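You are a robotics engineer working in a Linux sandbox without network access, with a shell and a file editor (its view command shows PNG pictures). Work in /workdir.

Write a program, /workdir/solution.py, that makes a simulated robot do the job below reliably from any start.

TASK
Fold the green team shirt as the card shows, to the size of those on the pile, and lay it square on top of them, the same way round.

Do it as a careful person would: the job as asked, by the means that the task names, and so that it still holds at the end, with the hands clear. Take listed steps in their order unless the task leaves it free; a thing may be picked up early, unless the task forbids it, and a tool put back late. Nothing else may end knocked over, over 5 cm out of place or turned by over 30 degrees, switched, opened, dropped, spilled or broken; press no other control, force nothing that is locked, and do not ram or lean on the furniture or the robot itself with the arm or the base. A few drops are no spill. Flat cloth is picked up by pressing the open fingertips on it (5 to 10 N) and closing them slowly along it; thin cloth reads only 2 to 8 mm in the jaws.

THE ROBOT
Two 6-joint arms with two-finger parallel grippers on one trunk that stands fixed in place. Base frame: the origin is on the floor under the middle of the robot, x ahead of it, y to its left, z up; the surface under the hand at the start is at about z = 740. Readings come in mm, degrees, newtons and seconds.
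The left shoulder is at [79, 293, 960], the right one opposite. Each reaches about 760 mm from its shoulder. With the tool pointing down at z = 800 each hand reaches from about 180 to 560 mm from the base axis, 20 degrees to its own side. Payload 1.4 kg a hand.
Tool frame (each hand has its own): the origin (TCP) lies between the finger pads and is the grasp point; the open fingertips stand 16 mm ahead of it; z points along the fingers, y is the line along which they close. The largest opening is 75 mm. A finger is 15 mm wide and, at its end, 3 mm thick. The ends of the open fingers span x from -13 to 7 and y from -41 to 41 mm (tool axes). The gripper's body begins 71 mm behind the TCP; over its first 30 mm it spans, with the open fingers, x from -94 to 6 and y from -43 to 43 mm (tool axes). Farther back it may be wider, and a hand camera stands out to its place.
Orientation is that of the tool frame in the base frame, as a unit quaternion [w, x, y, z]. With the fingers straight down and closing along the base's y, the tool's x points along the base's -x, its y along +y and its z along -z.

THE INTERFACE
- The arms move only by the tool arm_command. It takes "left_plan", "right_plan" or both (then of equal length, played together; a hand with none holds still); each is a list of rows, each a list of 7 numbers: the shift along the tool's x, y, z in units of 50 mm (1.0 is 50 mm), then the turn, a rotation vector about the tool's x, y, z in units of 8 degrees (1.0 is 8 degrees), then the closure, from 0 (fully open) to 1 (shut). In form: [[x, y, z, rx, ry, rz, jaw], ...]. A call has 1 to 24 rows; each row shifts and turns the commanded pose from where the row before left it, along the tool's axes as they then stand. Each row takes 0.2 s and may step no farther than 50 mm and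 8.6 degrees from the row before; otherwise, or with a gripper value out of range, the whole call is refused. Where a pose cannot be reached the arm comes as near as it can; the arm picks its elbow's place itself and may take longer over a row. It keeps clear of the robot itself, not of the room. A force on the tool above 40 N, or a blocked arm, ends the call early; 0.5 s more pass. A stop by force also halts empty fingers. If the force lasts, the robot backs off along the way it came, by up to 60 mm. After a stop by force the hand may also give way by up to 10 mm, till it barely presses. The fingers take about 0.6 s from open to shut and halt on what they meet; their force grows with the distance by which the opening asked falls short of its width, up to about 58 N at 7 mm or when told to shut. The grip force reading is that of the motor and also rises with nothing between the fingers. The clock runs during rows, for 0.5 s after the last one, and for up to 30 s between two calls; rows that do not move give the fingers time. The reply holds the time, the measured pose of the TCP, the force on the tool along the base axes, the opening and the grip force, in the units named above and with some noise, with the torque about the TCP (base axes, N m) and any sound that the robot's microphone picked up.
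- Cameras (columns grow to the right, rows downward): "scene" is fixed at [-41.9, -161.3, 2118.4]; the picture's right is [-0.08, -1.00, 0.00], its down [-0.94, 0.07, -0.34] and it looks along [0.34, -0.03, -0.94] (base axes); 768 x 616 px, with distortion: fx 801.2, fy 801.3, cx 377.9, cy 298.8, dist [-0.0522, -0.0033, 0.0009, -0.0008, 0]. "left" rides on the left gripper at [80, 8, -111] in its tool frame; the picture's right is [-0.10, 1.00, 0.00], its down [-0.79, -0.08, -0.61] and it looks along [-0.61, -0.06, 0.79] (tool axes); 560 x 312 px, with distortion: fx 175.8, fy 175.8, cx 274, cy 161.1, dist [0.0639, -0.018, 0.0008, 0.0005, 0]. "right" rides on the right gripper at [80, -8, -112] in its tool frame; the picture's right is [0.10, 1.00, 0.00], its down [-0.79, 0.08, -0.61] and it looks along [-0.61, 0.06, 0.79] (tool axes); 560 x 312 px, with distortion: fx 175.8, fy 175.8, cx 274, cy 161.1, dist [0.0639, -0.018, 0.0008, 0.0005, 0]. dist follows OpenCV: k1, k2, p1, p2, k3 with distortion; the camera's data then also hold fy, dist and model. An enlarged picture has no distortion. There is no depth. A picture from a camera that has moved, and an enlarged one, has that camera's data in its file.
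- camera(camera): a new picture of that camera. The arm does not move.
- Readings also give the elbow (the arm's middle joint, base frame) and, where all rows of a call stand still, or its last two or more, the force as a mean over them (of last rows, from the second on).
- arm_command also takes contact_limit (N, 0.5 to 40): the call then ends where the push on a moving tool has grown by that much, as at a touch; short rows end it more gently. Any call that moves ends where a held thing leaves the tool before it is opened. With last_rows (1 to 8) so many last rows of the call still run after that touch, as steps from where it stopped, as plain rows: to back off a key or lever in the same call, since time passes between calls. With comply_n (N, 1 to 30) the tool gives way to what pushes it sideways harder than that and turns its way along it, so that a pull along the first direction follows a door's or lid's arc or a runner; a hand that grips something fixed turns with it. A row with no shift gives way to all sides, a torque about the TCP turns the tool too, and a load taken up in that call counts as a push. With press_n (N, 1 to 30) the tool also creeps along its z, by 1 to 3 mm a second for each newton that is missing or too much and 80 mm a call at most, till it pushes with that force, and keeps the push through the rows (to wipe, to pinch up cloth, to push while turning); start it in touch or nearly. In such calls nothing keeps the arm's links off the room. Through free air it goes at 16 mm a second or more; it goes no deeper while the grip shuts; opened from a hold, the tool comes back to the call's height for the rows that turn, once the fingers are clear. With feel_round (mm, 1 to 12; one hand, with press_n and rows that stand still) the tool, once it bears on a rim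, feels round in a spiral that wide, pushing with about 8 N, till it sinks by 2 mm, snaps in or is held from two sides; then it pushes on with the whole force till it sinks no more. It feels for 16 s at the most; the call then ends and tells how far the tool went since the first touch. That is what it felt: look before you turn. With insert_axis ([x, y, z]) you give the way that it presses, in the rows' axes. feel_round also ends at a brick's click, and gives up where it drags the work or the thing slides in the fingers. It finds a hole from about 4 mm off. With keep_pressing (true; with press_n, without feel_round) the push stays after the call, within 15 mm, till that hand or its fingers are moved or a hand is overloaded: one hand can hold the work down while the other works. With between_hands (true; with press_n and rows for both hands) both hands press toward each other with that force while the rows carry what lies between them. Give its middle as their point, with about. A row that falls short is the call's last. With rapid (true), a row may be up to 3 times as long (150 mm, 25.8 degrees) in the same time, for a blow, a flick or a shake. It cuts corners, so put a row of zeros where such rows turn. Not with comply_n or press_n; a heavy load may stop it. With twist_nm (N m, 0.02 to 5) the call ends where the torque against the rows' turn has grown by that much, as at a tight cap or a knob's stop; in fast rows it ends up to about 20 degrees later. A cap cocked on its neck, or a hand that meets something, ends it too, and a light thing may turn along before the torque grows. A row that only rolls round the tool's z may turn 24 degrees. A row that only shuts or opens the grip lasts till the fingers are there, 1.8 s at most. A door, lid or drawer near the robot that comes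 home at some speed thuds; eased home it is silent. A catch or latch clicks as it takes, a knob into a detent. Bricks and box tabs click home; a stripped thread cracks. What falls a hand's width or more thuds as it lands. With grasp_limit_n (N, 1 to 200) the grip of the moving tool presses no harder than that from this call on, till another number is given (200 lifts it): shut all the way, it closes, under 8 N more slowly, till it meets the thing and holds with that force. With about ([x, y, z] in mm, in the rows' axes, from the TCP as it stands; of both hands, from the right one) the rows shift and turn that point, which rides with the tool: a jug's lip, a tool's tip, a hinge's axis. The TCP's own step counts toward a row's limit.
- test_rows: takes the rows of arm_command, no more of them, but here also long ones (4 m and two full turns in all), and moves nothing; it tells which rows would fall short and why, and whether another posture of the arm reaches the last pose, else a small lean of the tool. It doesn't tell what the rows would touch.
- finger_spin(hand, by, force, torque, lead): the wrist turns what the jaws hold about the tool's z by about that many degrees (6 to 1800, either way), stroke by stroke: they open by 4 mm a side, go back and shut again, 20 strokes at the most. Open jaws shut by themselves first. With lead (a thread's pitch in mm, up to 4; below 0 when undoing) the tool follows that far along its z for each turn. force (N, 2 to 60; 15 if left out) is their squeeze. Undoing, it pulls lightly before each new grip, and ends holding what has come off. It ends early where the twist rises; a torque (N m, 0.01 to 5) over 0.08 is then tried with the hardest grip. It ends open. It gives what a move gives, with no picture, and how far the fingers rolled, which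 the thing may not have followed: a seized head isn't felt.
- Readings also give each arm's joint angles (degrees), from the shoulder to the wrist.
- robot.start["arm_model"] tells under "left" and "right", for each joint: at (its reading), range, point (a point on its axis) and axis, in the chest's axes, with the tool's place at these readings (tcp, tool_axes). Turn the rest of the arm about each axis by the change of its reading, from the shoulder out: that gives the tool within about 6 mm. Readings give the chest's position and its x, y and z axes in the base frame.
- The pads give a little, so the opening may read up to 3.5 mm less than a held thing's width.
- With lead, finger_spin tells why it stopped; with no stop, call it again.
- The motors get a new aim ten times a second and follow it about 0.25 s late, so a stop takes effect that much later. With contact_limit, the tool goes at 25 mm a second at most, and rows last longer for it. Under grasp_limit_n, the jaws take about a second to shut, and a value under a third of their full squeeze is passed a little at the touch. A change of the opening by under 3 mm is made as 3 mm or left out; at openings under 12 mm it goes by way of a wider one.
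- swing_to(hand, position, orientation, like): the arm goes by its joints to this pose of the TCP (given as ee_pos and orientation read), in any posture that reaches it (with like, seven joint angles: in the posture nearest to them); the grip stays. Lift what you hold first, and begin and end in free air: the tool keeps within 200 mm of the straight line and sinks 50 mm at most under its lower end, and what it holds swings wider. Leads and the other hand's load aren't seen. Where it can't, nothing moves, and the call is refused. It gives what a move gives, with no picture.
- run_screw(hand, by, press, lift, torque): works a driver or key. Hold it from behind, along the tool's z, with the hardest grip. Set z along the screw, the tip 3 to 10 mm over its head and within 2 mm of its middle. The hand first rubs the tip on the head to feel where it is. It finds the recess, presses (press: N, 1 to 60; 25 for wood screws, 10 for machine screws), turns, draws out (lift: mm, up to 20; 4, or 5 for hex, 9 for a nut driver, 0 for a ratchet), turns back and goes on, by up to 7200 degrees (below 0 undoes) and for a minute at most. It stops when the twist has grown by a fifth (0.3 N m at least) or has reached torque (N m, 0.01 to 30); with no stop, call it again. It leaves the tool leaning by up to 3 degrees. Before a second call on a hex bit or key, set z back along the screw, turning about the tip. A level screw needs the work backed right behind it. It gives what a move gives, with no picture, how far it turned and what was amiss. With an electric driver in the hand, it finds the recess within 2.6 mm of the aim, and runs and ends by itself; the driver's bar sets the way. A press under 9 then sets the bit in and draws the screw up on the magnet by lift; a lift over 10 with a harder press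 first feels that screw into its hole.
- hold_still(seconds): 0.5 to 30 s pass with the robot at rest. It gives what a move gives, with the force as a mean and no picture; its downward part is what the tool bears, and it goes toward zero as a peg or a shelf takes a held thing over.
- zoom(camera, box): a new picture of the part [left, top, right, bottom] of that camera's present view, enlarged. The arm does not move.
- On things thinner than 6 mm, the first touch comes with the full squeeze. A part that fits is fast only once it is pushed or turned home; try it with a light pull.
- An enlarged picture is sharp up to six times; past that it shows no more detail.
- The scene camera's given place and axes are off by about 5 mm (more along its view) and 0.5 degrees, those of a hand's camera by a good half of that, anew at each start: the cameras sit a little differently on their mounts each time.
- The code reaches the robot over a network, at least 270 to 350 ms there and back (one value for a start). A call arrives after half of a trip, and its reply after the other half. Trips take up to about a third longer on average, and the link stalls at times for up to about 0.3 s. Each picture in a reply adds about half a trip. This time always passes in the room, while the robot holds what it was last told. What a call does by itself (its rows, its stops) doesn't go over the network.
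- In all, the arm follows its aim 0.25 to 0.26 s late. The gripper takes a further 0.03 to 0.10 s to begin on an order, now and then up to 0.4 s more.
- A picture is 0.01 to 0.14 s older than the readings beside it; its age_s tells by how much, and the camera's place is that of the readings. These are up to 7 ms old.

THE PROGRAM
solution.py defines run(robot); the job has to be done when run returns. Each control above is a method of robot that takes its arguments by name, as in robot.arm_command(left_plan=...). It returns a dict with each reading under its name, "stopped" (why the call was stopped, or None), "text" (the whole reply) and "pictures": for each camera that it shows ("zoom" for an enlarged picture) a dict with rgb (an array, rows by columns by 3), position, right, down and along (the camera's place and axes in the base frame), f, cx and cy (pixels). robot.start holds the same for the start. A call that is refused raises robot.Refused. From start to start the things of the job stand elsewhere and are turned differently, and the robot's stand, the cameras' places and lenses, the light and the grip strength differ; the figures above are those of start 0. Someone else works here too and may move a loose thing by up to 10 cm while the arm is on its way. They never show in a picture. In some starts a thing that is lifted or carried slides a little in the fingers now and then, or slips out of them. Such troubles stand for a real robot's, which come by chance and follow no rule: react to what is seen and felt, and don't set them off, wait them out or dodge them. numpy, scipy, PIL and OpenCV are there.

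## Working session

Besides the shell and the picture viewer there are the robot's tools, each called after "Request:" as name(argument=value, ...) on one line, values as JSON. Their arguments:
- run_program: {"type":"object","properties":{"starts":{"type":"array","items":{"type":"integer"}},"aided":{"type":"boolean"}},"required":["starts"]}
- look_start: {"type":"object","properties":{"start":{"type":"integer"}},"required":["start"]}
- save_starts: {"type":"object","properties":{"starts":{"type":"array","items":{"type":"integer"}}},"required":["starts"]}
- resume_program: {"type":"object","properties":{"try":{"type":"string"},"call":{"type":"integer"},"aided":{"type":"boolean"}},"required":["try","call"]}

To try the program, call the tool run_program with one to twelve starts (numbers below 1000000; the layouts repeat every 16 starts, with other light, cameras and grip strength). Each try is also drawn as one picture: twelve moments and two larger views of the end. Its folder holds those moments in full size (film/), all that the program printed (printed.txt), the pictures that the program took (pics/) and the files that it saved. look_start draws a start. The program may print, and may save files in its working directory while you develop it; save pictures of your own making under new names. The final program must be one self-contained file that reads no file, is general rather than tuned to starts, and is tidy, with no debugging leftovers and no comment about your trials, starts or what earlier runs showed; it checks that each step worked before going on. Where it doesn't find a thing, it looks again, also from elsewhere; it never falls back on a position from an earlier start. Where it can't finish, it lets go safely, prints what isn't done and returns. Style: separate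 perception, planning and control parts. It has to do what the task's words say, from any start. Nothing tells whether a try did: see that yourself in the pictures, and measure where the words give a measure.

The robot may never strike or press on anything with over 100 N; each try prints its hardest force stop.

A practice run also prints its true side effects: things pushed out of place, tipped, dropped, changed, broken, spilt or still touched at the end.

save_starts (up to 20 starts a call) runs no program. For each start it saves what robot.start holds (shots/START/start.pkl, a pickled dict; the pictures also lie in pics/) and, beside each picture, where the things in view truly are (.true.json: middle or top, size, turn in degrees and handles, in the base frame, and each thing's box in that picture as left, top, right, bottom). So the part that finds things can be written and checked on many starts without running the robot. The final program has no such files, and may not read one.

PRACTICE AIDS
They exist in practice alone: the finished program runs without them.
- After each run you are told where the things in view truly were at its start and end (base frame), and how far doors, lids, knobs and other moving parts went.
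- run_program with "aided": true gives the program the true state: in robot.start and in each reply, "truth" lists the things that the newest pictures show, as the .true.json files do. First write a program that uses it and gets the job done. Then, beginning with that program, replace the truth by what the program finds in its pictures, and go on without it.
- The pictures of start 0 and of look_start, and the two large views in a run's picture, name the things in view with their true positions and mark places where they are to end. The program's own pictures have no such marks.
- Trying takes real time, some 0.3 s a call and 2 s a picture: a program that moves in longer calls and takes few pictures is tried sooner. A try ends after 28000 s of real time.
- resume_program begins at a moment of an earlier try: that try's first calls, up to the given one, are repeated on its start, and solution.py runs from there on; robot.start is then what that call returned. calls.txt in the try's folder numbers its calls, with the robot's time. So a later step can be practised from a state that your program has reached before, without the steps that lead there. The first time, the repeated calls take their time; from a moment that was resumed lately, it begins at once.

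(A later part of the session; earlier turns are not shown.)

Request:
run_program(starts=[13,29,45,61,4,20,36,52,2,18,34,50], aided=true)

```text
start 13: the program ran to its end; ended at 96 s after 47 calls; force stops 1, the hardest at 40 N; side effects: uniforme pile tipped; uniforme pile on the floor; uniforme pile was pushed out of place; uniforme pile was dropped, not set down; picture: runs/008_start13/film.png
truly, at the start (base frame, mm): green team shirt middle [489.0, 52.0, 742.0], its own corners (two of the hem, then the upper outer ends) [[249.0, -156.0, 742.0], [212.0, 207.0, 743.0], [587.0, 338.0, 743.0], [643.0, -208.0, 743.0]], the middle of its top edge [712.0, 75.0, 742.0], 100% lying open; folded team shirt middle [319.0, -358.0, 792.0], turned -103.0 degrees; folded team shirt middle [320.0, -373.0, 771.0], turned -102.0 degrees; folded team shirt middle [327.0, -366.0, 750.0], turned -105.0 degrees; folding card middle [630.0, -499.0, 873.0], turned -89.0 degrees
truly, at the end (base frame, mm): green team shirt middle [405.0, -24.0, 747.0], its own corners (two of the hem, then the upper outer ends) [[141.0, -21.0, 747.0], [205.0, 156.0, 751.0], [502.0, -95.0, 753.0], [503.0, -29.0, 763.0]], the middle of its top edge [616.0, -93.0, 742.0], 57% lying open; folded team shirt middle [323.0, -362.0, 771.0], turned -104.0 degrees; folded team shirt middle [317.0, -359.0, 750.0], turned -107.0 degrees
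op [2.4] left [[2,-181,2],[11,96,12],[379,-47,16],[389,-270,2],[482,3,2]] top 27
op [2.2] right [[12,-94,9],[12,94,12],[378,-29,14],[384,39,27],[482,-2,2]] top 27
short/stop at call 15
short/stop at call 17
op [49.0, 47.8] short/stop at call 18
lifted [[12,-94,9],[12,94,12],[378,-29,14],[384,39,27],[482,-2,2]] top 27
short/stop at call 20
laid [[12,-94,9],[12,94,12],[378,-29,14],[384,39,27],[482,-2,2]] top 27
hem done [[12,-94,9],[12,94,12],[378,-29,14],[384,39,27],[482,-2,2]] top 27 [[5,100,9],[4,-102,8],[472,-105,7],[471,100,10],[482,-2,2]] top 27
short/stop at call 26
spun [[213,-126,16],[-59,197,7],[-221,77,10],[73,-274,7],[-147,146,2]] top 31
packet 14 202 159
short/stop at call 31
short/stop at call 33
op [60.7] short/stop at call 43
end [[-257,269,7],[209,222,6],[230,428,11],[-233,482,8],[230,325,2]] top 27

start 29: the program ran to its end; ended at 96 s after 47 calls; force stops 1, the hardest at 40 N; side effects: uniforme pile on the floor; uniforme pile was pushed out of place; uniforme pile was dropped, not set down; picture: runs/008_start29/film.png
truly, at the start (base frame, mm): green team shirt middle [489.0, 52.0, 742.0], its own corners (two of the hem, then the upper outer ends) [[249.0, -156.0, 742.0], [212.0, 207.0, 743.0], [587.0, 338.0, 743.0], [643.0, -208.0, 743.0]], the middle of its top edge [712.0, 75.0, 742.0], 100% lying open; folded team shirt middle [320.0, -358.0, 792.0], turned -103.0 degrees; folded team shirt middle [320.0, -373.0, 771.0], turned -102.0 degrees; folded team shirt middle [327.0, -366.0, 750.0], turned -105.0 degrees
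truly, at the end (base frame, mm): green team shirt middle [441.0, -64.0, 747.0], its own corners (two of the hem, then the upper outer ends) [[189.0, -19.0, 746.0], [266.0, 137.0, 750.0], [523.0, -152.0, 748.0], [543.0, -82.0, 767.0]], the middle of its top edge [636.0, -165.0, 742.0], 55% lying open; folded team shirt middle [325.0, -359.0, 771.0], turned -98.0 degrees; folded team shirt middle [329.0, -355.0, 750.0], turned -100.0 degrees
op [2.6] left [[3,-180,2],[14,96,11],[384,-47,15],[390,-269,2],[483,7,2]] top 27
op [2.2] right [[14,-80,6],[14,94,11],[379,-37,14],[387,39,27],[482,1,2]] top 29
short/stop at call 15
short/stop at call 17
op [57.0, 57.0] short/stop at call 18
lifted [[14,-80,6],[14,94,11],[379,-37,14],[387,39,27],[482,1,2]] top 29
short/stop at call 20
laid [[14,-80,6],[14,94,11],[379,-37,14],[387,39,27],[482,1,2]] top 29
hem done [[14,-80,6],[14,94,11],[379,-37,14],[387,39,27],[482,1,2]] top 29 [[6,100,9],[5,-94,13],[472,-104,3],[471,103,9],[482,1,2]] top 29
short/stop at call 26
spun [[156,-187,8],[-23,212,4],[-206,115,9],[41,-258,7],[-120,173,2]] top 31
packet 9 207 148
short/stop at call 31
short/stop at call 33
op [72.2] short/stop at call 39
short/stop at call 43
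end [[-216,282,6],[229,161,5],[283,361,10],[-170,480,8],[265,259,2]] top 27

start 45: the program ran to its end; ended at 94 s after 47 calls; force stops 0; side effects: uniforme pile was pushed out of place; uniforme pile is still touched; picture: runs/008_start45/film.png
truly, at the start (base frame, mm): green team shirt middle [489.0, 52.0, 742.0], its own corners (two of the hem, then the upper outer ends) [[249.0, -156.0, 742.0], [212.0, 207.0, 743.0], [587.0, 338.0, 743.0], [643.0, -208.0, 743.0]], the middle of its top edge [712.0, 75.0, 742.0], 100% lying open; folded team shirt middle [320.0, -358.0, 792.0], turned -103.0 degrees; folded team shirt middle [320.0, -373.0, 771.0], turned -102.0 degrees; folded team shirt middle [327.0, -366.0, 750.0], turned -105.0 degrees
truly, at the end (base frame, mm): green team shirt middle [392.0, -14.0, 747.0], its own corners (two of the hem, then the upper outer ends) [[140.0, 5.0, 746.0], [202.0, 163.0, 748.0], [488.0, -91.0, 761.0], [482.0, -23.0, 765.0]], the middle of its top edge [597.0, -97.0, 742.0], 52% lying open; folded team shirt middle [250.0, -346.0, 789.0], turned -110.0 degrees; folded team shirt middle [250.0, -356.0, 771.0], turned -109.0 degrees; folded team shirt middle [258.0, -350.0, 750.0], turned -111.0 degrees
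op [3.5] left [[4,-179,2],[19,87,8],[393,-66,19],[391,-267,1],[484,8,2]] top 24
op [2.2] right [[15,-83,6],[19,85,8],[396,-28,19],[384,22,32],[483,2,2]] top 34
short/stop at call 15
short/stop at call 17
op [48.1, 47.5] short/stop at call 18
lifted [[15,-83,6],[19,85,8],[396,-28,19],[384,22,32],[483,2,2]] top 34
short/stop at call 20
laid [[15,-83,6],[19,85,8],[396,-28,19],[384,22,32],[483,2,2]] top 34
short/stop at call 22
hem done [[15,-83,6],[19,85,8],[396,-28,19],[384,22,32],[483,2,2]] top 34 [[7,92,7],[7,-98,10],[473,-103,3],[477,97,6],[483,2,2]] top 34
short/stop at call 26
spun [[200,-137,6],[-56,199,7],[-223,92,6],[56,-267,16],[-147,151,2]] top 34
packet 17 198 157
short/stop at call 31
short/stop at call 33
op [48.1] end [[-265,297,14],[182,217,8],[225,411,7],[-241,491,18],[212,317,2]] top 29

start 61: the program ran to its end; ended at 135 s after 47 calls; force stops 4, the hardest at 40 N; side effects: uniforme is still touched; picture: runs/008_start61/film.png
truly, at the start (base frame, mm): green team shirt middle [489.0, 52.0, 742.0], its own corners (two of the hem, then the upper outer ends) [[249.0, -156.0, 742.0], [212.0, 207.0, 743.0], [587.0, 338.0, 743.0], [643.0, -208.0, 743.0]], the middle of its top edge [712.0, 75.0, 742.0], 100% lying open; folded team shirt middle [319.0, -358.0, 792.0], turned -103.0 degrees; folded team shirt middle [320.0, -373.0, 771.0], turned -102.0 degrees; folded team shirt middle [327.0, -366.0, 750.0], turned -105.0 degrees
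truly, at the end (base frame, mm): green team shirt middle [597.0, 96.0, 750.0], its own corners (two of the hem, then the upper outer ends) [[349.0, 43.0, 753.0], [434.0, 165.0, 746.0], [703.0, 58.0, 755.0], [693.0, 161.0, 766.0]], the middle of its top edge [782.0, 115.0, 742.0], 42% lying open
op [4.0] left [[2,-181,2],[12,92,9],[393,-55,15],[389,-271,2],[483,3,2]] top 28
op [2.7] right [[17,-80,13],[14,89,8],[397,-33,17],[391,60,22],[483,-3,2]] top 29
short/stop at call 15
short/stop at call 17
op [43.6, 43.0] short/stop at call 18
lifted [[17,-80,13],[14,89,8],[397,-33,17],[391,60,22],[483,-3,2]] top 29
short/stop at call 20
laid [[17,-80,13],[14,89,8],[397,-33,17],[391,60,22],[483,-3,2]] top 29
hem done [[17,-80,13],[14,89,8],[397,-33,17],[391,60,22],[483,-3,2]] top 29 [[6,96,12],[5,-89,10],[477,-98,4],[472,103,6],[483,-3,2]] top 29
short/stop at call 26
short/stop at call 27
spun [[51,-202,12],[125,-33,10],[-305,161,4],[-380,-25,6],[-348,76,2]] top 29
packet 13 200 -174
short/stop at call 31
short/stop at call 33
op [65.7] short/stop at call 35
short/stop at call 37
short/stop at call 39
short/stop at call 41
short/stop at call 43
short/stop at call 44
short/stop at call 46
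end [[-41,543,7],[-71,390,9],[376,475,4],[295,658,5],[345,565,2]] top 53

start 4: the program ran to its end; ended at 103 s after 48 calls; force stops 0; side effects: none; picture: runs/008_start4/film.png
truly, at the start (base frame, mm): green team shirt middle [478.0, 63.0, 742.0], its own corners (two of the hem, then the upper outer ends) [[261.0, -169.0, 742.0], [186.0, 188.0, 743.0], [545.0, 358.0, 743.0], [659.0, -180.0, 743.0]], the middle of its top edge [697.0, 109.0, 742.0], 100% lying open; folded team shirt middle [355.0, -439.0, 792.0], turned -119.0 degrees; folded team shirt middle [354.0, -442.0, 771.0], turned -118.0 degrees; folded team shirt middle [362.0, -440.0, 750.0], turned -121.0 degrees
truly, at the end (base frame, mm): green team shirt middle [423.0, -431.0, 798.0], its own corners (two of the hem, then the upper outer ends) [[569.0, -392.0, 777.0], [479.0, -411.0, 842.0], [438.0, -477.0, 803.0], [522.0, -417.0, 741.0]], the middle of its top edge [434.0, -558.0, 750.0], 32% lying open
op [4.3] left [[4,-176,2],[23,96,15],[394,-62,18],[389,-275,2],[487,-11,2]] top 27
op [3.3] right [[17,-81,7],[23,94,15],[399,-32,20],[386,66,23],[487,-12,2]] top 27
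short/stop at call 15
short/stop at call 17
op [47.9, 47.9] lifted [[17,-81,7],[26,95,13],[399,-32,20],[386,66,23],[487,-12,2]] top 26
short/stop at call 20
laid [[17,-81,7],[26,95,13],[399,-32,20],[386,66,23],[487,-12,2]] top 26
short/stop at call 22
hem done [[17,-81,7],[26,95,13],[399,-32,20],[386,66,23],[487,-12,2]] top 26 [[16,104,8],[8,-93,12],[484,-97,2],[479,91,5],[487,-12,2]] top 26
spun [[147,-174,9],[-8,228,8],[-187,170,6],[-39,-253,8],[-89,208,2]] top 33
packet 134 448 -106
op [1.7] end [[-82,-29,73],[78,-145,48],[197,43,5],[51,154,6],[127,-66,10]] top 106

start 20: the program ran to its end; ended at 92 s after 47 calls; force stops 1, the hardest at 40 N; side effects: none; picture: runs/008_start20/film.png
truly, at the start (base frame, mm): green team shirt middle [478.0, 63.0, 742.0], its own corners (two of the hem, then the upper outer ends) [[261.0, -169.0, 742.0], [186.0, 188.0, 743.0], [545.0, 358.0, 743.0], [659.0, -180.0, 743.0]], the middle of its top edge [697.0, 109.0, 742.0], 100% lying open; folded team shirt middle [355.0, -439.0, 792.0], turned -119.0 degrees; folded team shirt middle [354.0, -442.0, 771.0], turned -118.0 degrees; folded team shirt middle [362.0, -440.0, 750.0], turned -121.0 degrees
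truly, at the end (base frame, mm): green team shirt middle [656.0, 74.0, 751.0], its own corners (two of the hem, then the upper outer ends) [[478.0, 218.0, 747.0], [613.0, 177.0, 766.0], [719.0, -12.0, 758.0], [754.0, 77.0, 761.0]], the middle of its top edge [809.0, -20.0, 742.0], 40% lying open
op [3.2] left [[4,-177,2],[20,97,12],[389,-59,18],[389,-275,2],[486,-8,2]] top 27
op [3.2] right [[16,-75,6],[20,94,12],[395,-28,17],[390,69,22],[487,-10,2]] top 28
short/stop at call 15
short/stop at call 17
op [46.8, 37.6] short/stop at call 18
lifted [[11,-66,5],[38,86,12],[389,-27,17],[383,70,22],[482,-9,2]] top 28
short/stop at call 20
laid [[16,-59,44],[37,88,19],[388,-27,17],[383,69,22],[482,-9,2]] top 67
short/stop at call 22
hem done [[293,137,7],[419,67,17],[496,-124,18],[545,-41,19],[581,-143,2]] top 44 [[267,138,11],[532,-226,6],[608,-52,17],[313,144,11],[581,-143,2]] top 44
short/stop at call 26
short/stop at call 27
spun [[-241,-77,11],[-179,367,6],[-361,303,9],[-307,-24,8],[-272,345,2]] top 49
packet 109 441 -124
short/stop at call 30
short/stop at call 32
op [74.4] short/stop at call 34
end [[-228,619,12],[203,491,7],[165,680,9],[-200,654,6],[194,587,2]] top 48

start 36: the program ran to its end; ended at 103 s after 48 calls; force stops 0; side effects: none; picture: runs/008_start36/film.png
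truly, at the start (base frame, mm): green team shirt middle [478.0, 63.0, 742.0], its own corners (two of the hem, then the upper outer ends) [[261.0, -169.0, 742.0], [186.0, 188.0, 743.0], [545.0, 358.0, 743.0], [659.0, -180.0, 743.0]], the middle of its top edge [697.0, 109.0, 742.0], 100% lying open; folded team shirt middle [355.0, -439.0, 792.0], turned -119.0 degrees; folded team shirt middle [354.0, -442.0, 771.0], turned -118.0 degrees; folded team shirt middle [362.0, -440.0, 750.0], turned -121.0 degrees
truly, at the end (base frame, mm): green team shirt middle [433.0, -467.0, 797.0], its own corners (two of the hem, then the upper outer ends) [[592.0, -399.0, 757.0], [488.0, -489.0, 803.0], [370.0, -581.0, 784.0], [518.0, -481.0, 756.0]], the middle of its top edge [440.0, -544.0, 757.0], 27% lying open
op [4.3] left [[4,-177,2],[21,95,7],[391,-56,18],[390,-272,1],[486,-4,2]] top 26
op [2.9] right [[18,-81,11],[20,93,7],[398,-32,17],[389,69,20],[486,-5,2]] top 28
short/stop at call 15
short/stop at call 17
op [48.9, 49.0] short/stop at call 18
lifted [[18,-81,11],[20,93,7],[398,-32,17],[389,69,20],[486,-5,2]] top 28
short/stop at call 20
laid [[18,-81,11],[20,93,7],[398,-32,17],[389,69,20],[486,-5,2]] top 28
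short/stop at call 22
hem done [[18,-81,11],[20,93,7],[398,-32,17],[389,69,20],[486,-5,2]] top 28 [[13,102,10],[8,-89,16],[479,-99,6],[476,100,6],[486,-5,2]] top 28
spun [[131,-132,11],[-27,252,2],[-179,190,7],[-49,-217,8],[-80,223,2]] top 50
packet 168 425 -103
op [0.0] end [[-79,-28,90],[57,-126,57],[213,55,4],[178,155,12],[125,-51,17]] top 103

start 52: the program ran to its end; ended at 109 s after 48 calls; force stops 0; side effects: none; picture: runs/008_start52/film.png
truly, at the start (base frame, mm): green team shirt middle [478.0, 63.0, 742.0], its own corners (two of the hem, then the upper outer ends) [[261.0, -169.0, 742.0], [186.0, 188.0, 743.0], [545.0, 358.0, 743.0], [659.0, -180.0, 743.0]], the middle of its top edge [697.0, 109.0, 742.0], 100% lying open; folded team shirt middle [355.0, -439.0, 792.0], turned -119.0 degrees; folded team shirt middle [354.0, -442.0, 771.0], turned -118.0 degrees; folded team shirt middle [362.0, -440.0, 750.0], turned -121.0 degrees
truly, at the end (base frame, mm): green team shirt middle [326.0, -39.0, 759.0], its own corners (two of the hem, then the upper outer ends) [[294.0, -62.0, 769.0], [337.0, -78.0, 764.0], [306.0, -85.0, 752.0], [385.0, -74.0, 757.0]], the middle of its top edge [314.0, -164.0, 742.0], 24% lying open
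op [3.3] left [[-6,-175,2],[29,99,13],[394,-66,27],[374,-295,2],[477,-63,2]] top 33
op [3.3] right [[12,-62,7],[30,95,13],[401,-35,13],[408,33,26],[478,-62,2]] top 33
op [1.8, 0.0] lifted [[-39,11,69],[-16,41,134],[288,-10,15],[290,57,25],[369,-26,2]] top 263
laid [[132,-4,35],[194,20,42],[287,-10,15],[288,62,22],[369,-26,2]] top 58
hem done [[136,-3,33],[197,22,40],[288,-10,15],[289,62,20],[369,-26,2]] top 57 [[110,133,7],[-1,-15,27],[379,-80,2],[368,79,6],[369,-26,2]] top 57
spun [[198,-4,2],[99,121,6],[-143,26,9],[-159,-157,20],[159,36,2]] top 55
packet 386 163 -104
op [1.3] end [[-341,346,18],[-205,176,2],[-91,289,6],[-202,452,30],[-169,221,2]] top 69

start 2: the program ran to its end; ended at 100 s after 47 calls; force stops 0; side effects: none; picture: runs/008_start2/film.png
truly, at the start (base frame, mm): green team shirt middle [453.0, -38.0, 742.0], its own corners (two of the hem, then the upper outer ends) [[177.0, -195.0, 742.0], [212.0, 169.0, 743.0], [606.0, 223.0, 743.0], [553.0, -323.0, 743.0]], the middle of its top edge [676.0, -59.0, 742.0], 100% lying open; folded team shirt middle [411.0, -517.0, 792.0], turned -69.0 degrees; folded team shirt middle [417.0, -522.0, 771.0], turned -68.0 degrees; folded team shirt middle [420.0, -512.0, 750.0], turned -70.0 degrees
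truly, at the end (base frame, mm): green team shirt middle [358.0, -39.0, 769.0], its own corners (two of the hem, then the upper outer ends) [[475.0, -156.0, 746.0], [309.0, -208.0, 746.0], [363.0, 31.0, 749.0], [273.0, -4.0, 775.0]], the middle of its top edge [418.0, 49.0, 753.0], 28% lying open
op [3.0] left [[5,-174,2],[20,93,6],[390,-59,19],[389,-268,1],[485,1,2]] top 26
op [1.9] right [[15,-83,7],[20,91,6],[393,-26,18],[397,41,24],[484,3,2]] top 30
short/stop at call 15
short/stop at call 17
op [47.8, 47.5] short/stop at call 18
lifted [[15,-83,7],[20,91,6],[393,-26,18],[397,41,24],[484,3,2]] top 30
short/stop at call 20
laid [[15,-83,7],[20,91,6],[393,-26,18],[397,41,24],[484,3,2]] top 30
short/stop at call 22
hem done [[15,-83,7],[20,91,6],[393,-26,18],[397,41,24],[484,3,2]] top 31 [[7,-93,10],[473,-102,3],[480,99,4],[11,104,11],[484,3,2]] top 31
spun [[193,-93,4],[-40,224,15],[-206,108,10],[29,-210,4],[119,-155,2]] top 47
packet 423 203 89
short/stop at call 31
short/stop at call 33
op [61.0] short/stop at call 43
short/stop at call 44
end [[45,530,22],[-6,319,14],[203,306,16],[221,544,2],[209,526,13]] top 123

start 18: the program ran to its end; ended at 104 s after 48 calls; force stops 0; side effects: none; picture: runs/008_start18/film.png
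truly, at the start (base frame, mm): green team shirt middle [453.0, -38.0, 742.0], its own corners (two of the hem, then the upper outer ends) [[177.0, -195.0, 742.0], [212.0, 169.0, 743.0], [606.0, 223.0, 743.0], [553.0, -323.0, 743.0]], the middle of its top edge [676.0, -59.0, 742.0], 100% lying open; folded team shirt middle [411.0, -517.0, 792.0], turned -69.0 degrees; folded team shirt middle [417.0, -522.0, 771.0], turned -68.0 degrees; folded team shirt middle [420.0, -512.0, 750.0], turned -70.0 degrees
truly, at the end (base frame, mm): green team shirt middle [378.0, -1.0, 749.0], its own corners (two of the hem, then the upper outer ends) [[390.0, -240.0, 755.0], [220.0, -174.0, 746.0], [419.0, 102.0, 759.0], [340.0, 106.0, 760.0]], the middle of its top edge [412.0, 196.0, 742.0], 48% lying open
op [3.0] left [[5,-175,2],[20,99,14],[391,-56,20],[388,-271,1],[489,0,2]] top 27
op [3.2] right [[20,-80,16],[21,96,13],[396,-17,20],[396,57,23],[489,-5,2]] top 30
short/stop at call 15
short/stop at call 17
op [55.8, 55.0] short/stop at call 18
lifted [[20,-80,16],[21,96,13],[396,-17,20],[396,57,23],[489,-5,2]] top 30
short/stop at call 20
laid [[20,-80,16],[21,96,13],[396,-17,20],[396,57,23],[489,-5,2]] top 30
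hem done [[20,-80,16],[21,96,13],[396,-17,20],[396,57,23],[489,-5,2]] top 30 [[11,-86,6],[480,-100,3],[483,98,10],[14,103,10],[489,-5,2]] top 30
spun [[41,212,13],[-151,164,6],[13,-235,2],[177,-136,4],[98,-190,2]] top 42
packet 114 431 165
op [0.0] short/stop at call 38
short/stop at call 40
short/stop at call 45
end [[-66,392,12],[77,254,5],[338,619,2],[164,703,10],[256,665,2]] top 40

start 34: the program ran to its end; ended at 97 s after 47 calls; force stops 0; side effects: none; picture: runs/008_start34/film.png
truly, at the start (base frame, mm): green team shirt middle [453.0, -38.0, 742.0], its own corners (two of the hem, then the upper outer ends) [[177.0, -195.0, 742.0], [212.0, 169.0, 743.0], [606.0, 223.0, 743.0], [553.0, -323.0, 743.0]], the middle of its top edge [676.0, -59.0, 742.0], 100% lying open; folded team shirt middle [411.0, -517.0, 792.0], turned -69.0 degrees; folded team shirt middle [417.0, -522.0, 771.0], turned -68.0 degrees; folded team shirt middle [420.0, -512.0, 750.0], turned -70.0 degrees
truly, at the end (base frame, mm): green team shirt middle [379.0, -19.0, 748.0], its own corners (two of the hem, then the upper outer ends) [[438.0, -239.0, 749.0], [272.0, -220.0, 746.0], [404.0, 85.0, 759.0], [336.0, 77.0, 758.0]], the middle of its top edge [377.0, 180.0, 742.0], 48% lying open
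op [3.2] left [[5,-176,2],[16,88,8],[391,-57,21],[390,-267,1],[486,6,2]] top 26
op [2.9] right [[18,-90,10],[18,85,7],[394,-15,19],[389,53,18],[486,7,2]] top 27
short/stop at call 15
short/stop at call 17
op [47.5, 47.9] short/stop at call 18
lifted [[18,-90,10],[18,85,7],[394,-15,19],[389,53,18],[486,7,2]] top 27
short/stop at call 20
laid [[18,-90,10],[18,85,7],[394,-15,19],[389,53,18],[486,7,2]] top 27
short/stop at call 22
hem done [[18,-90,10],[18,85,7],[394,-15,19],[389,53,19],[486,9,2]] top 27 [[11,-96,7],[478,-96,4],[480,105,3],[11,96,18],[486,9,2]] top 27
spun [[-21,227,6],[-191,136,7],[31,-229,5],[190,-108,4],[119,-172,2]] top 46
packet 443 199 85
short/stop at call 31
short/stop at call 33
op [48.6] short/stop at call 37
short/stop at call 43
short/stop at call 44
end [[-45,330,6],[124,235,16],[314,620,4],[127,688,3],[218,663,2]] top 46

start 50: the program ran to its end; ended at 102 s after 47 calls; force stops 0; side effects: none; picture: runs/008_start50/film.png
truly, at the start (base frame, mm): green team shirt middle [453.0, -38.0, 742.0], its own corners (two of the hem, then the upper outer ends) [[177.0, -195.0, 742.0], [212.0, 169.0, 743.0], [606.0, 223.0, 743.0], [553.0, -323.0, 743.0]], the middle of its top edge [676.0, -59.0, 742.0], 100% lying open; folded team shirt middle [411.0, -517.0, 792.0], turned -69.0 degrees; folded team shirt middle [417.0, -522.0, 771.0], turned -68.0 degrees; folded team shirt middle [420.0, -512.0, 750.0], turned -70.0 degrees
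truly, at the end (base frame, mm): green team shirt middle [479.0, -538.0, 808.0], its own corners (two of the hem, then the upper outer ends) [[309.0, -647.0, 803.0], [449.0, -446.0, 815.0], [571.0, -407.0, 741.0], [464.0, -563.0, 807.0]], the middle of its top edge [583.0, -536.0, 768.0], 26% lying open
op [2.9] left [[5,-176,2],[18,97,9],[390,-56,21],[389,-270,1],[486,0,2]] top 27
op [2.9] right [[17,-93,11],[19,94,9],[393,-19,20],[396,48,18],[487,-3,2]] top 27
short/stop at call 15
short/stop at call 17
op [43.9, 43.9] short/stop at call 18
lifted [[17,-93,11],[19,94,9],[393,-19,20],[396,48,18],[487,-3,2]] top 27
short/stop at call 20
laid [[17,-93,11],[19,94,9],[393,-19,20],[396,48,18],[487,-3,2]] top 27
hem done [[17,-93,11],[19,94,9],[393,-19,20],[396,48,18],[487,-3,2]] top 27 [[12,-99,6],[475,-107,4],[481,100,10],[11,101,11],[487,-3,2]] top 27
spun [[-29,235,15],[-204,125,6],[17,-209,6],[185,-99,4],[110,-158,2]] top 47
packet 426 207 86
short/stop at call 31
op [3.8] short/stop at call 44
end [[-75,41,84],[-149,-77,67],[138,-134,65],[182,55,2],[154,-79,28]] top 121
```

```bash
cd /workdir; grep -A2 STOP runs/008_start{34,4}/log.txt -h | cut -c1-260 | head -24; grep -v 'pic\|fit' runs/008_start52/log.txt | sed -n '11,24p' | cut -c1-160;  tail -3 runs/008_start36/log.txt | cut -c1-50
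```

```text
   STOP None ['left hand out of reach, approached as far as the arm can: row 16 (row 16: the arm would meet the other arm; short by 26.0 mm and 6.0 degrees)']
  c15 t=43.5 rt=454 left cmd=[220.  68. 787.] err=[21.6 14.8 94.5] rot=[ 0.6 -0.3  6.6] F=[0.1, -0.3, -1.8] op=47.5 g=0.0
  c15 t=43.5 rt=454 right cmd=[208. -83. 787.] err=[ 1.1 -1.2 89.3] rot=[-0.5 -0.1 -0.5] F=[3.8, 2.6, 1.0] op=47.9 g=0.0
--
   STOP None ['left hand out of reach, approached as far as the arm can: row 1 (row 1: the arm would meet the other arm; short by 18.0 mm and 1.0 degrees)']
  c17 t=45.2 rt=457 left cmd=[244.  65. 751.] err=[ -4.7  14.1 118.1] rot=[ 0.4 -0.5  5.9] F=[-0.2, 0.1, 0.6] op=47.5 g=0.1
  c17 t=45.2 rt=457 right cmd=[232. -85. 751.] err=[-23.    2.2  95.5] rot=[ 0.1 -0.1 -0.4] F=[-0.4, 1.0, 2.8] op=47.9 g=0.0
--
   STOP None ['left hand out of reach, approached as far as the arm can: row 1 (row 1: the arm would meet the other arm; short by 33.0 mm and 2.0 degrees)']
  c18 t=46.8 rt=459 left cmd=[ 270.   63. 1037.] err=[ -29.9   17.1 -171.8] rot=[0.7 5.5 5.5] F=[0.4, -0.2, 1.8] op=0.0 g=33.0
  c18 t=46.8 rt=459 right cmd=[ 256.  -87. 1037.] err=[ -40.8    4.7 -217.4] rot=[ 1.3 11.7 -0.1] F=[-0.9, 0.0, 1.8] op=0.0 g=42.9
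--
   STOP None ['right hand out of reach, approached as far as the arm can: row 1 (row 1: the arm would meet the other arm; short by 21.0 mm and 1.0 degrees)']
  c20 t=48.5 rt=463 left cmd=[633.  28. 787.] err=[-388.4   47.   109.2] rot=[ 2.  33.2  4.4] F=[3.6, -2.5, -1.3] op=0.0 g=32.8
  c20 t=48.5 rt=463 right cmd=[ 622. -122.  788.] err=[-404.4   38.2   50.6] rot=[ 2.6 27.9  0.5] F=[2.3, 1.9, -2.2] op=0.0 g=42.8
--
   STOP None ['left hand out of reach, approached as far as the arm can: row 12 (row 12: the arm is stretched; short by 6.0 mm and 0.0 degrees)']
  c22 t=52.5 rt=472 left cmd=[521. 116. 940.] err=[ 132.7  -93.1 -146.2] rot=[  2.  -30.1 -19.4] F=[-4.6, 3.0, 1.4] op=29.9 g=0.0
  c22 t=52.5 rt=472 right cmd=[ 508. -184.  947.] err=[ 137.3   59.6 -161.7] rot=[ -5.5 -19.7  19.5] F=[14.6, 4.9, -2.1] op=29.9 g=0.1
--
   STOP None ['right hand out of reach, approached as far as the arm can: row 7 (row 7: joint 4 at its end (1 is at the shoulder); short by 6.0 mm and 3.0 degrees)']
  c31 t=70.1 rt=628 right cmd=[460. -88. 808.] err=[-26.3   3.2  24.2] rot=[15.7  4.8  0.7] F=[-1.6, -2.3, 0.6] op=54.4 g=0.0
  c32 pic ('right',) {'name': 'green team shirt', 'centre': [378.0, -19.0, 749.0], 'corners': [[251.0, -224.0, 746.0], [441.0, -253.0, 747.0], [483.0, 172.0, 745.0], [283.0, 171.0, 744.0]], 'top_z': 786.0, 'own_corners': [[437.0, -239.0, 752.0], [272.0, -220.0
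   STOP None ['right hand out of reach, approached as far as the arm can: row 1 (row 1: joint 4 at its end (1 is at the shoulder); short by 9.0 mm and 2.0 degrees)']
  c12 t=36.8 rt=457 right cmd=[454. -95. 947.] err=[ 1.9  0.3 -2.8] rot=[-0.1 -0.2  0.2] F=[10.4, 5.0, 2.7] op=74.6 g=0.1
MARK sides 14 {"left": [[300.0, 480.0, 980.0], [-0.51563, 2.92426, 0.04511], 75.0], "right": [[453.52, -95.44, 947.11], [-0.30322, 2.91739, 0.03187], 75.0]}
  c15 t=42.2 rt=464 left cmd=[235.  26. 787.] err=[-0.4 -0.3  2. ] rot=[-0.3 -0.2  0.1] F=[1.1, -0.6, 1.6] op=43.3 g=0.1
  c15 t=42.2 rt=464 right cmd=[ 266. -122.  787.] err=[-0.9  0.3  1.6] rot=[-0.  -0.3 -0.2] F=[1.0, -0.2, 3.3] op=43.1 g=0.0
  c17 t=46.0 rt=486 left cmd=[257.  30. 751.] err=[-4.6 -5.7 12. ] rot=[-1.1  1.1  0. ] F=[-3.6, 1.0, 10.8] op=1.8 g=38.6
  c17 t=46.0 rt=486 right cmd=[ 288. -117.  751.] err=[-19.2  -4.    4.2] rot=[-0.9  4.  -0.6] F=[-4.6, -1.1, 6.5] op=0.0 g=41.0
  c18 t=49.0 rt=517 left cmd=[ 259.   31. 1017.] err=[-1.5 -0.8 -1.8] rot=[-0.2  0.5 -0.2] F=[-2.9, 3.9, -3.8] op=1.8 g=38.5
  c18 t=49.0 rt=517 right cmd=[ 290. -117. 1017.] err=[-1.7  0.7 -0.7] rot=[ 0.7  0.4 -0.2] F=[-4.5, -2.7, -4.2] op=0.0 g=41.8
  c20 t=53.8 rt=570 left cmd=[537. 123. 789.] err=[ 0.1 -0.8  2.3] rot=[ 0.4 -0.1  0. ] F=[4.2, -2.1, 1.0] op=1.8 g=38.8
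  c20 t=53.8 rt=570 right cmd=[563. -25. 789.] err=[-4.9 -2.1 -6.2] rot=[-0.2  1.  -0.1] F=[-1.6, -1.3, 0.6] op=0.0 g=41.9
  c22 t=58.2 rt=621 left cmd=[412. 136. 947.] err=[ 0.7  0.7 -4.3] rot=[ 0.1  0.2 -0.2] F=[7.8, -2.9, 1.4] op=75.0 g=0.2
  c22 t=58.2 rt=621 right cmd=[ 473. -152.  947.] err=[ 1.   0.7 -2.8] rot=[-0.4 -0.4  0.1] F=[-4.6, 0.1, -2.2] op=74.8 g=0.0
MARK hem 25 {"left": [[412.37, 136.48, 947.27], [1.41227, 2.54087, -0.18593], 75.0], "right": [[473.05, -152.29, 947.27], [-1.92176, 2.21591, 0.253], 75.0]}
  swing margin right 0
  c47 t=102.3 rt=896 right cmd=[ 330.    0. 1000.]
  c48 pic ('scene',) {'name': 'green team shirt', 
MARK end 48 {"left": [[300.0, 480.0, 980.0], [-0.5
```

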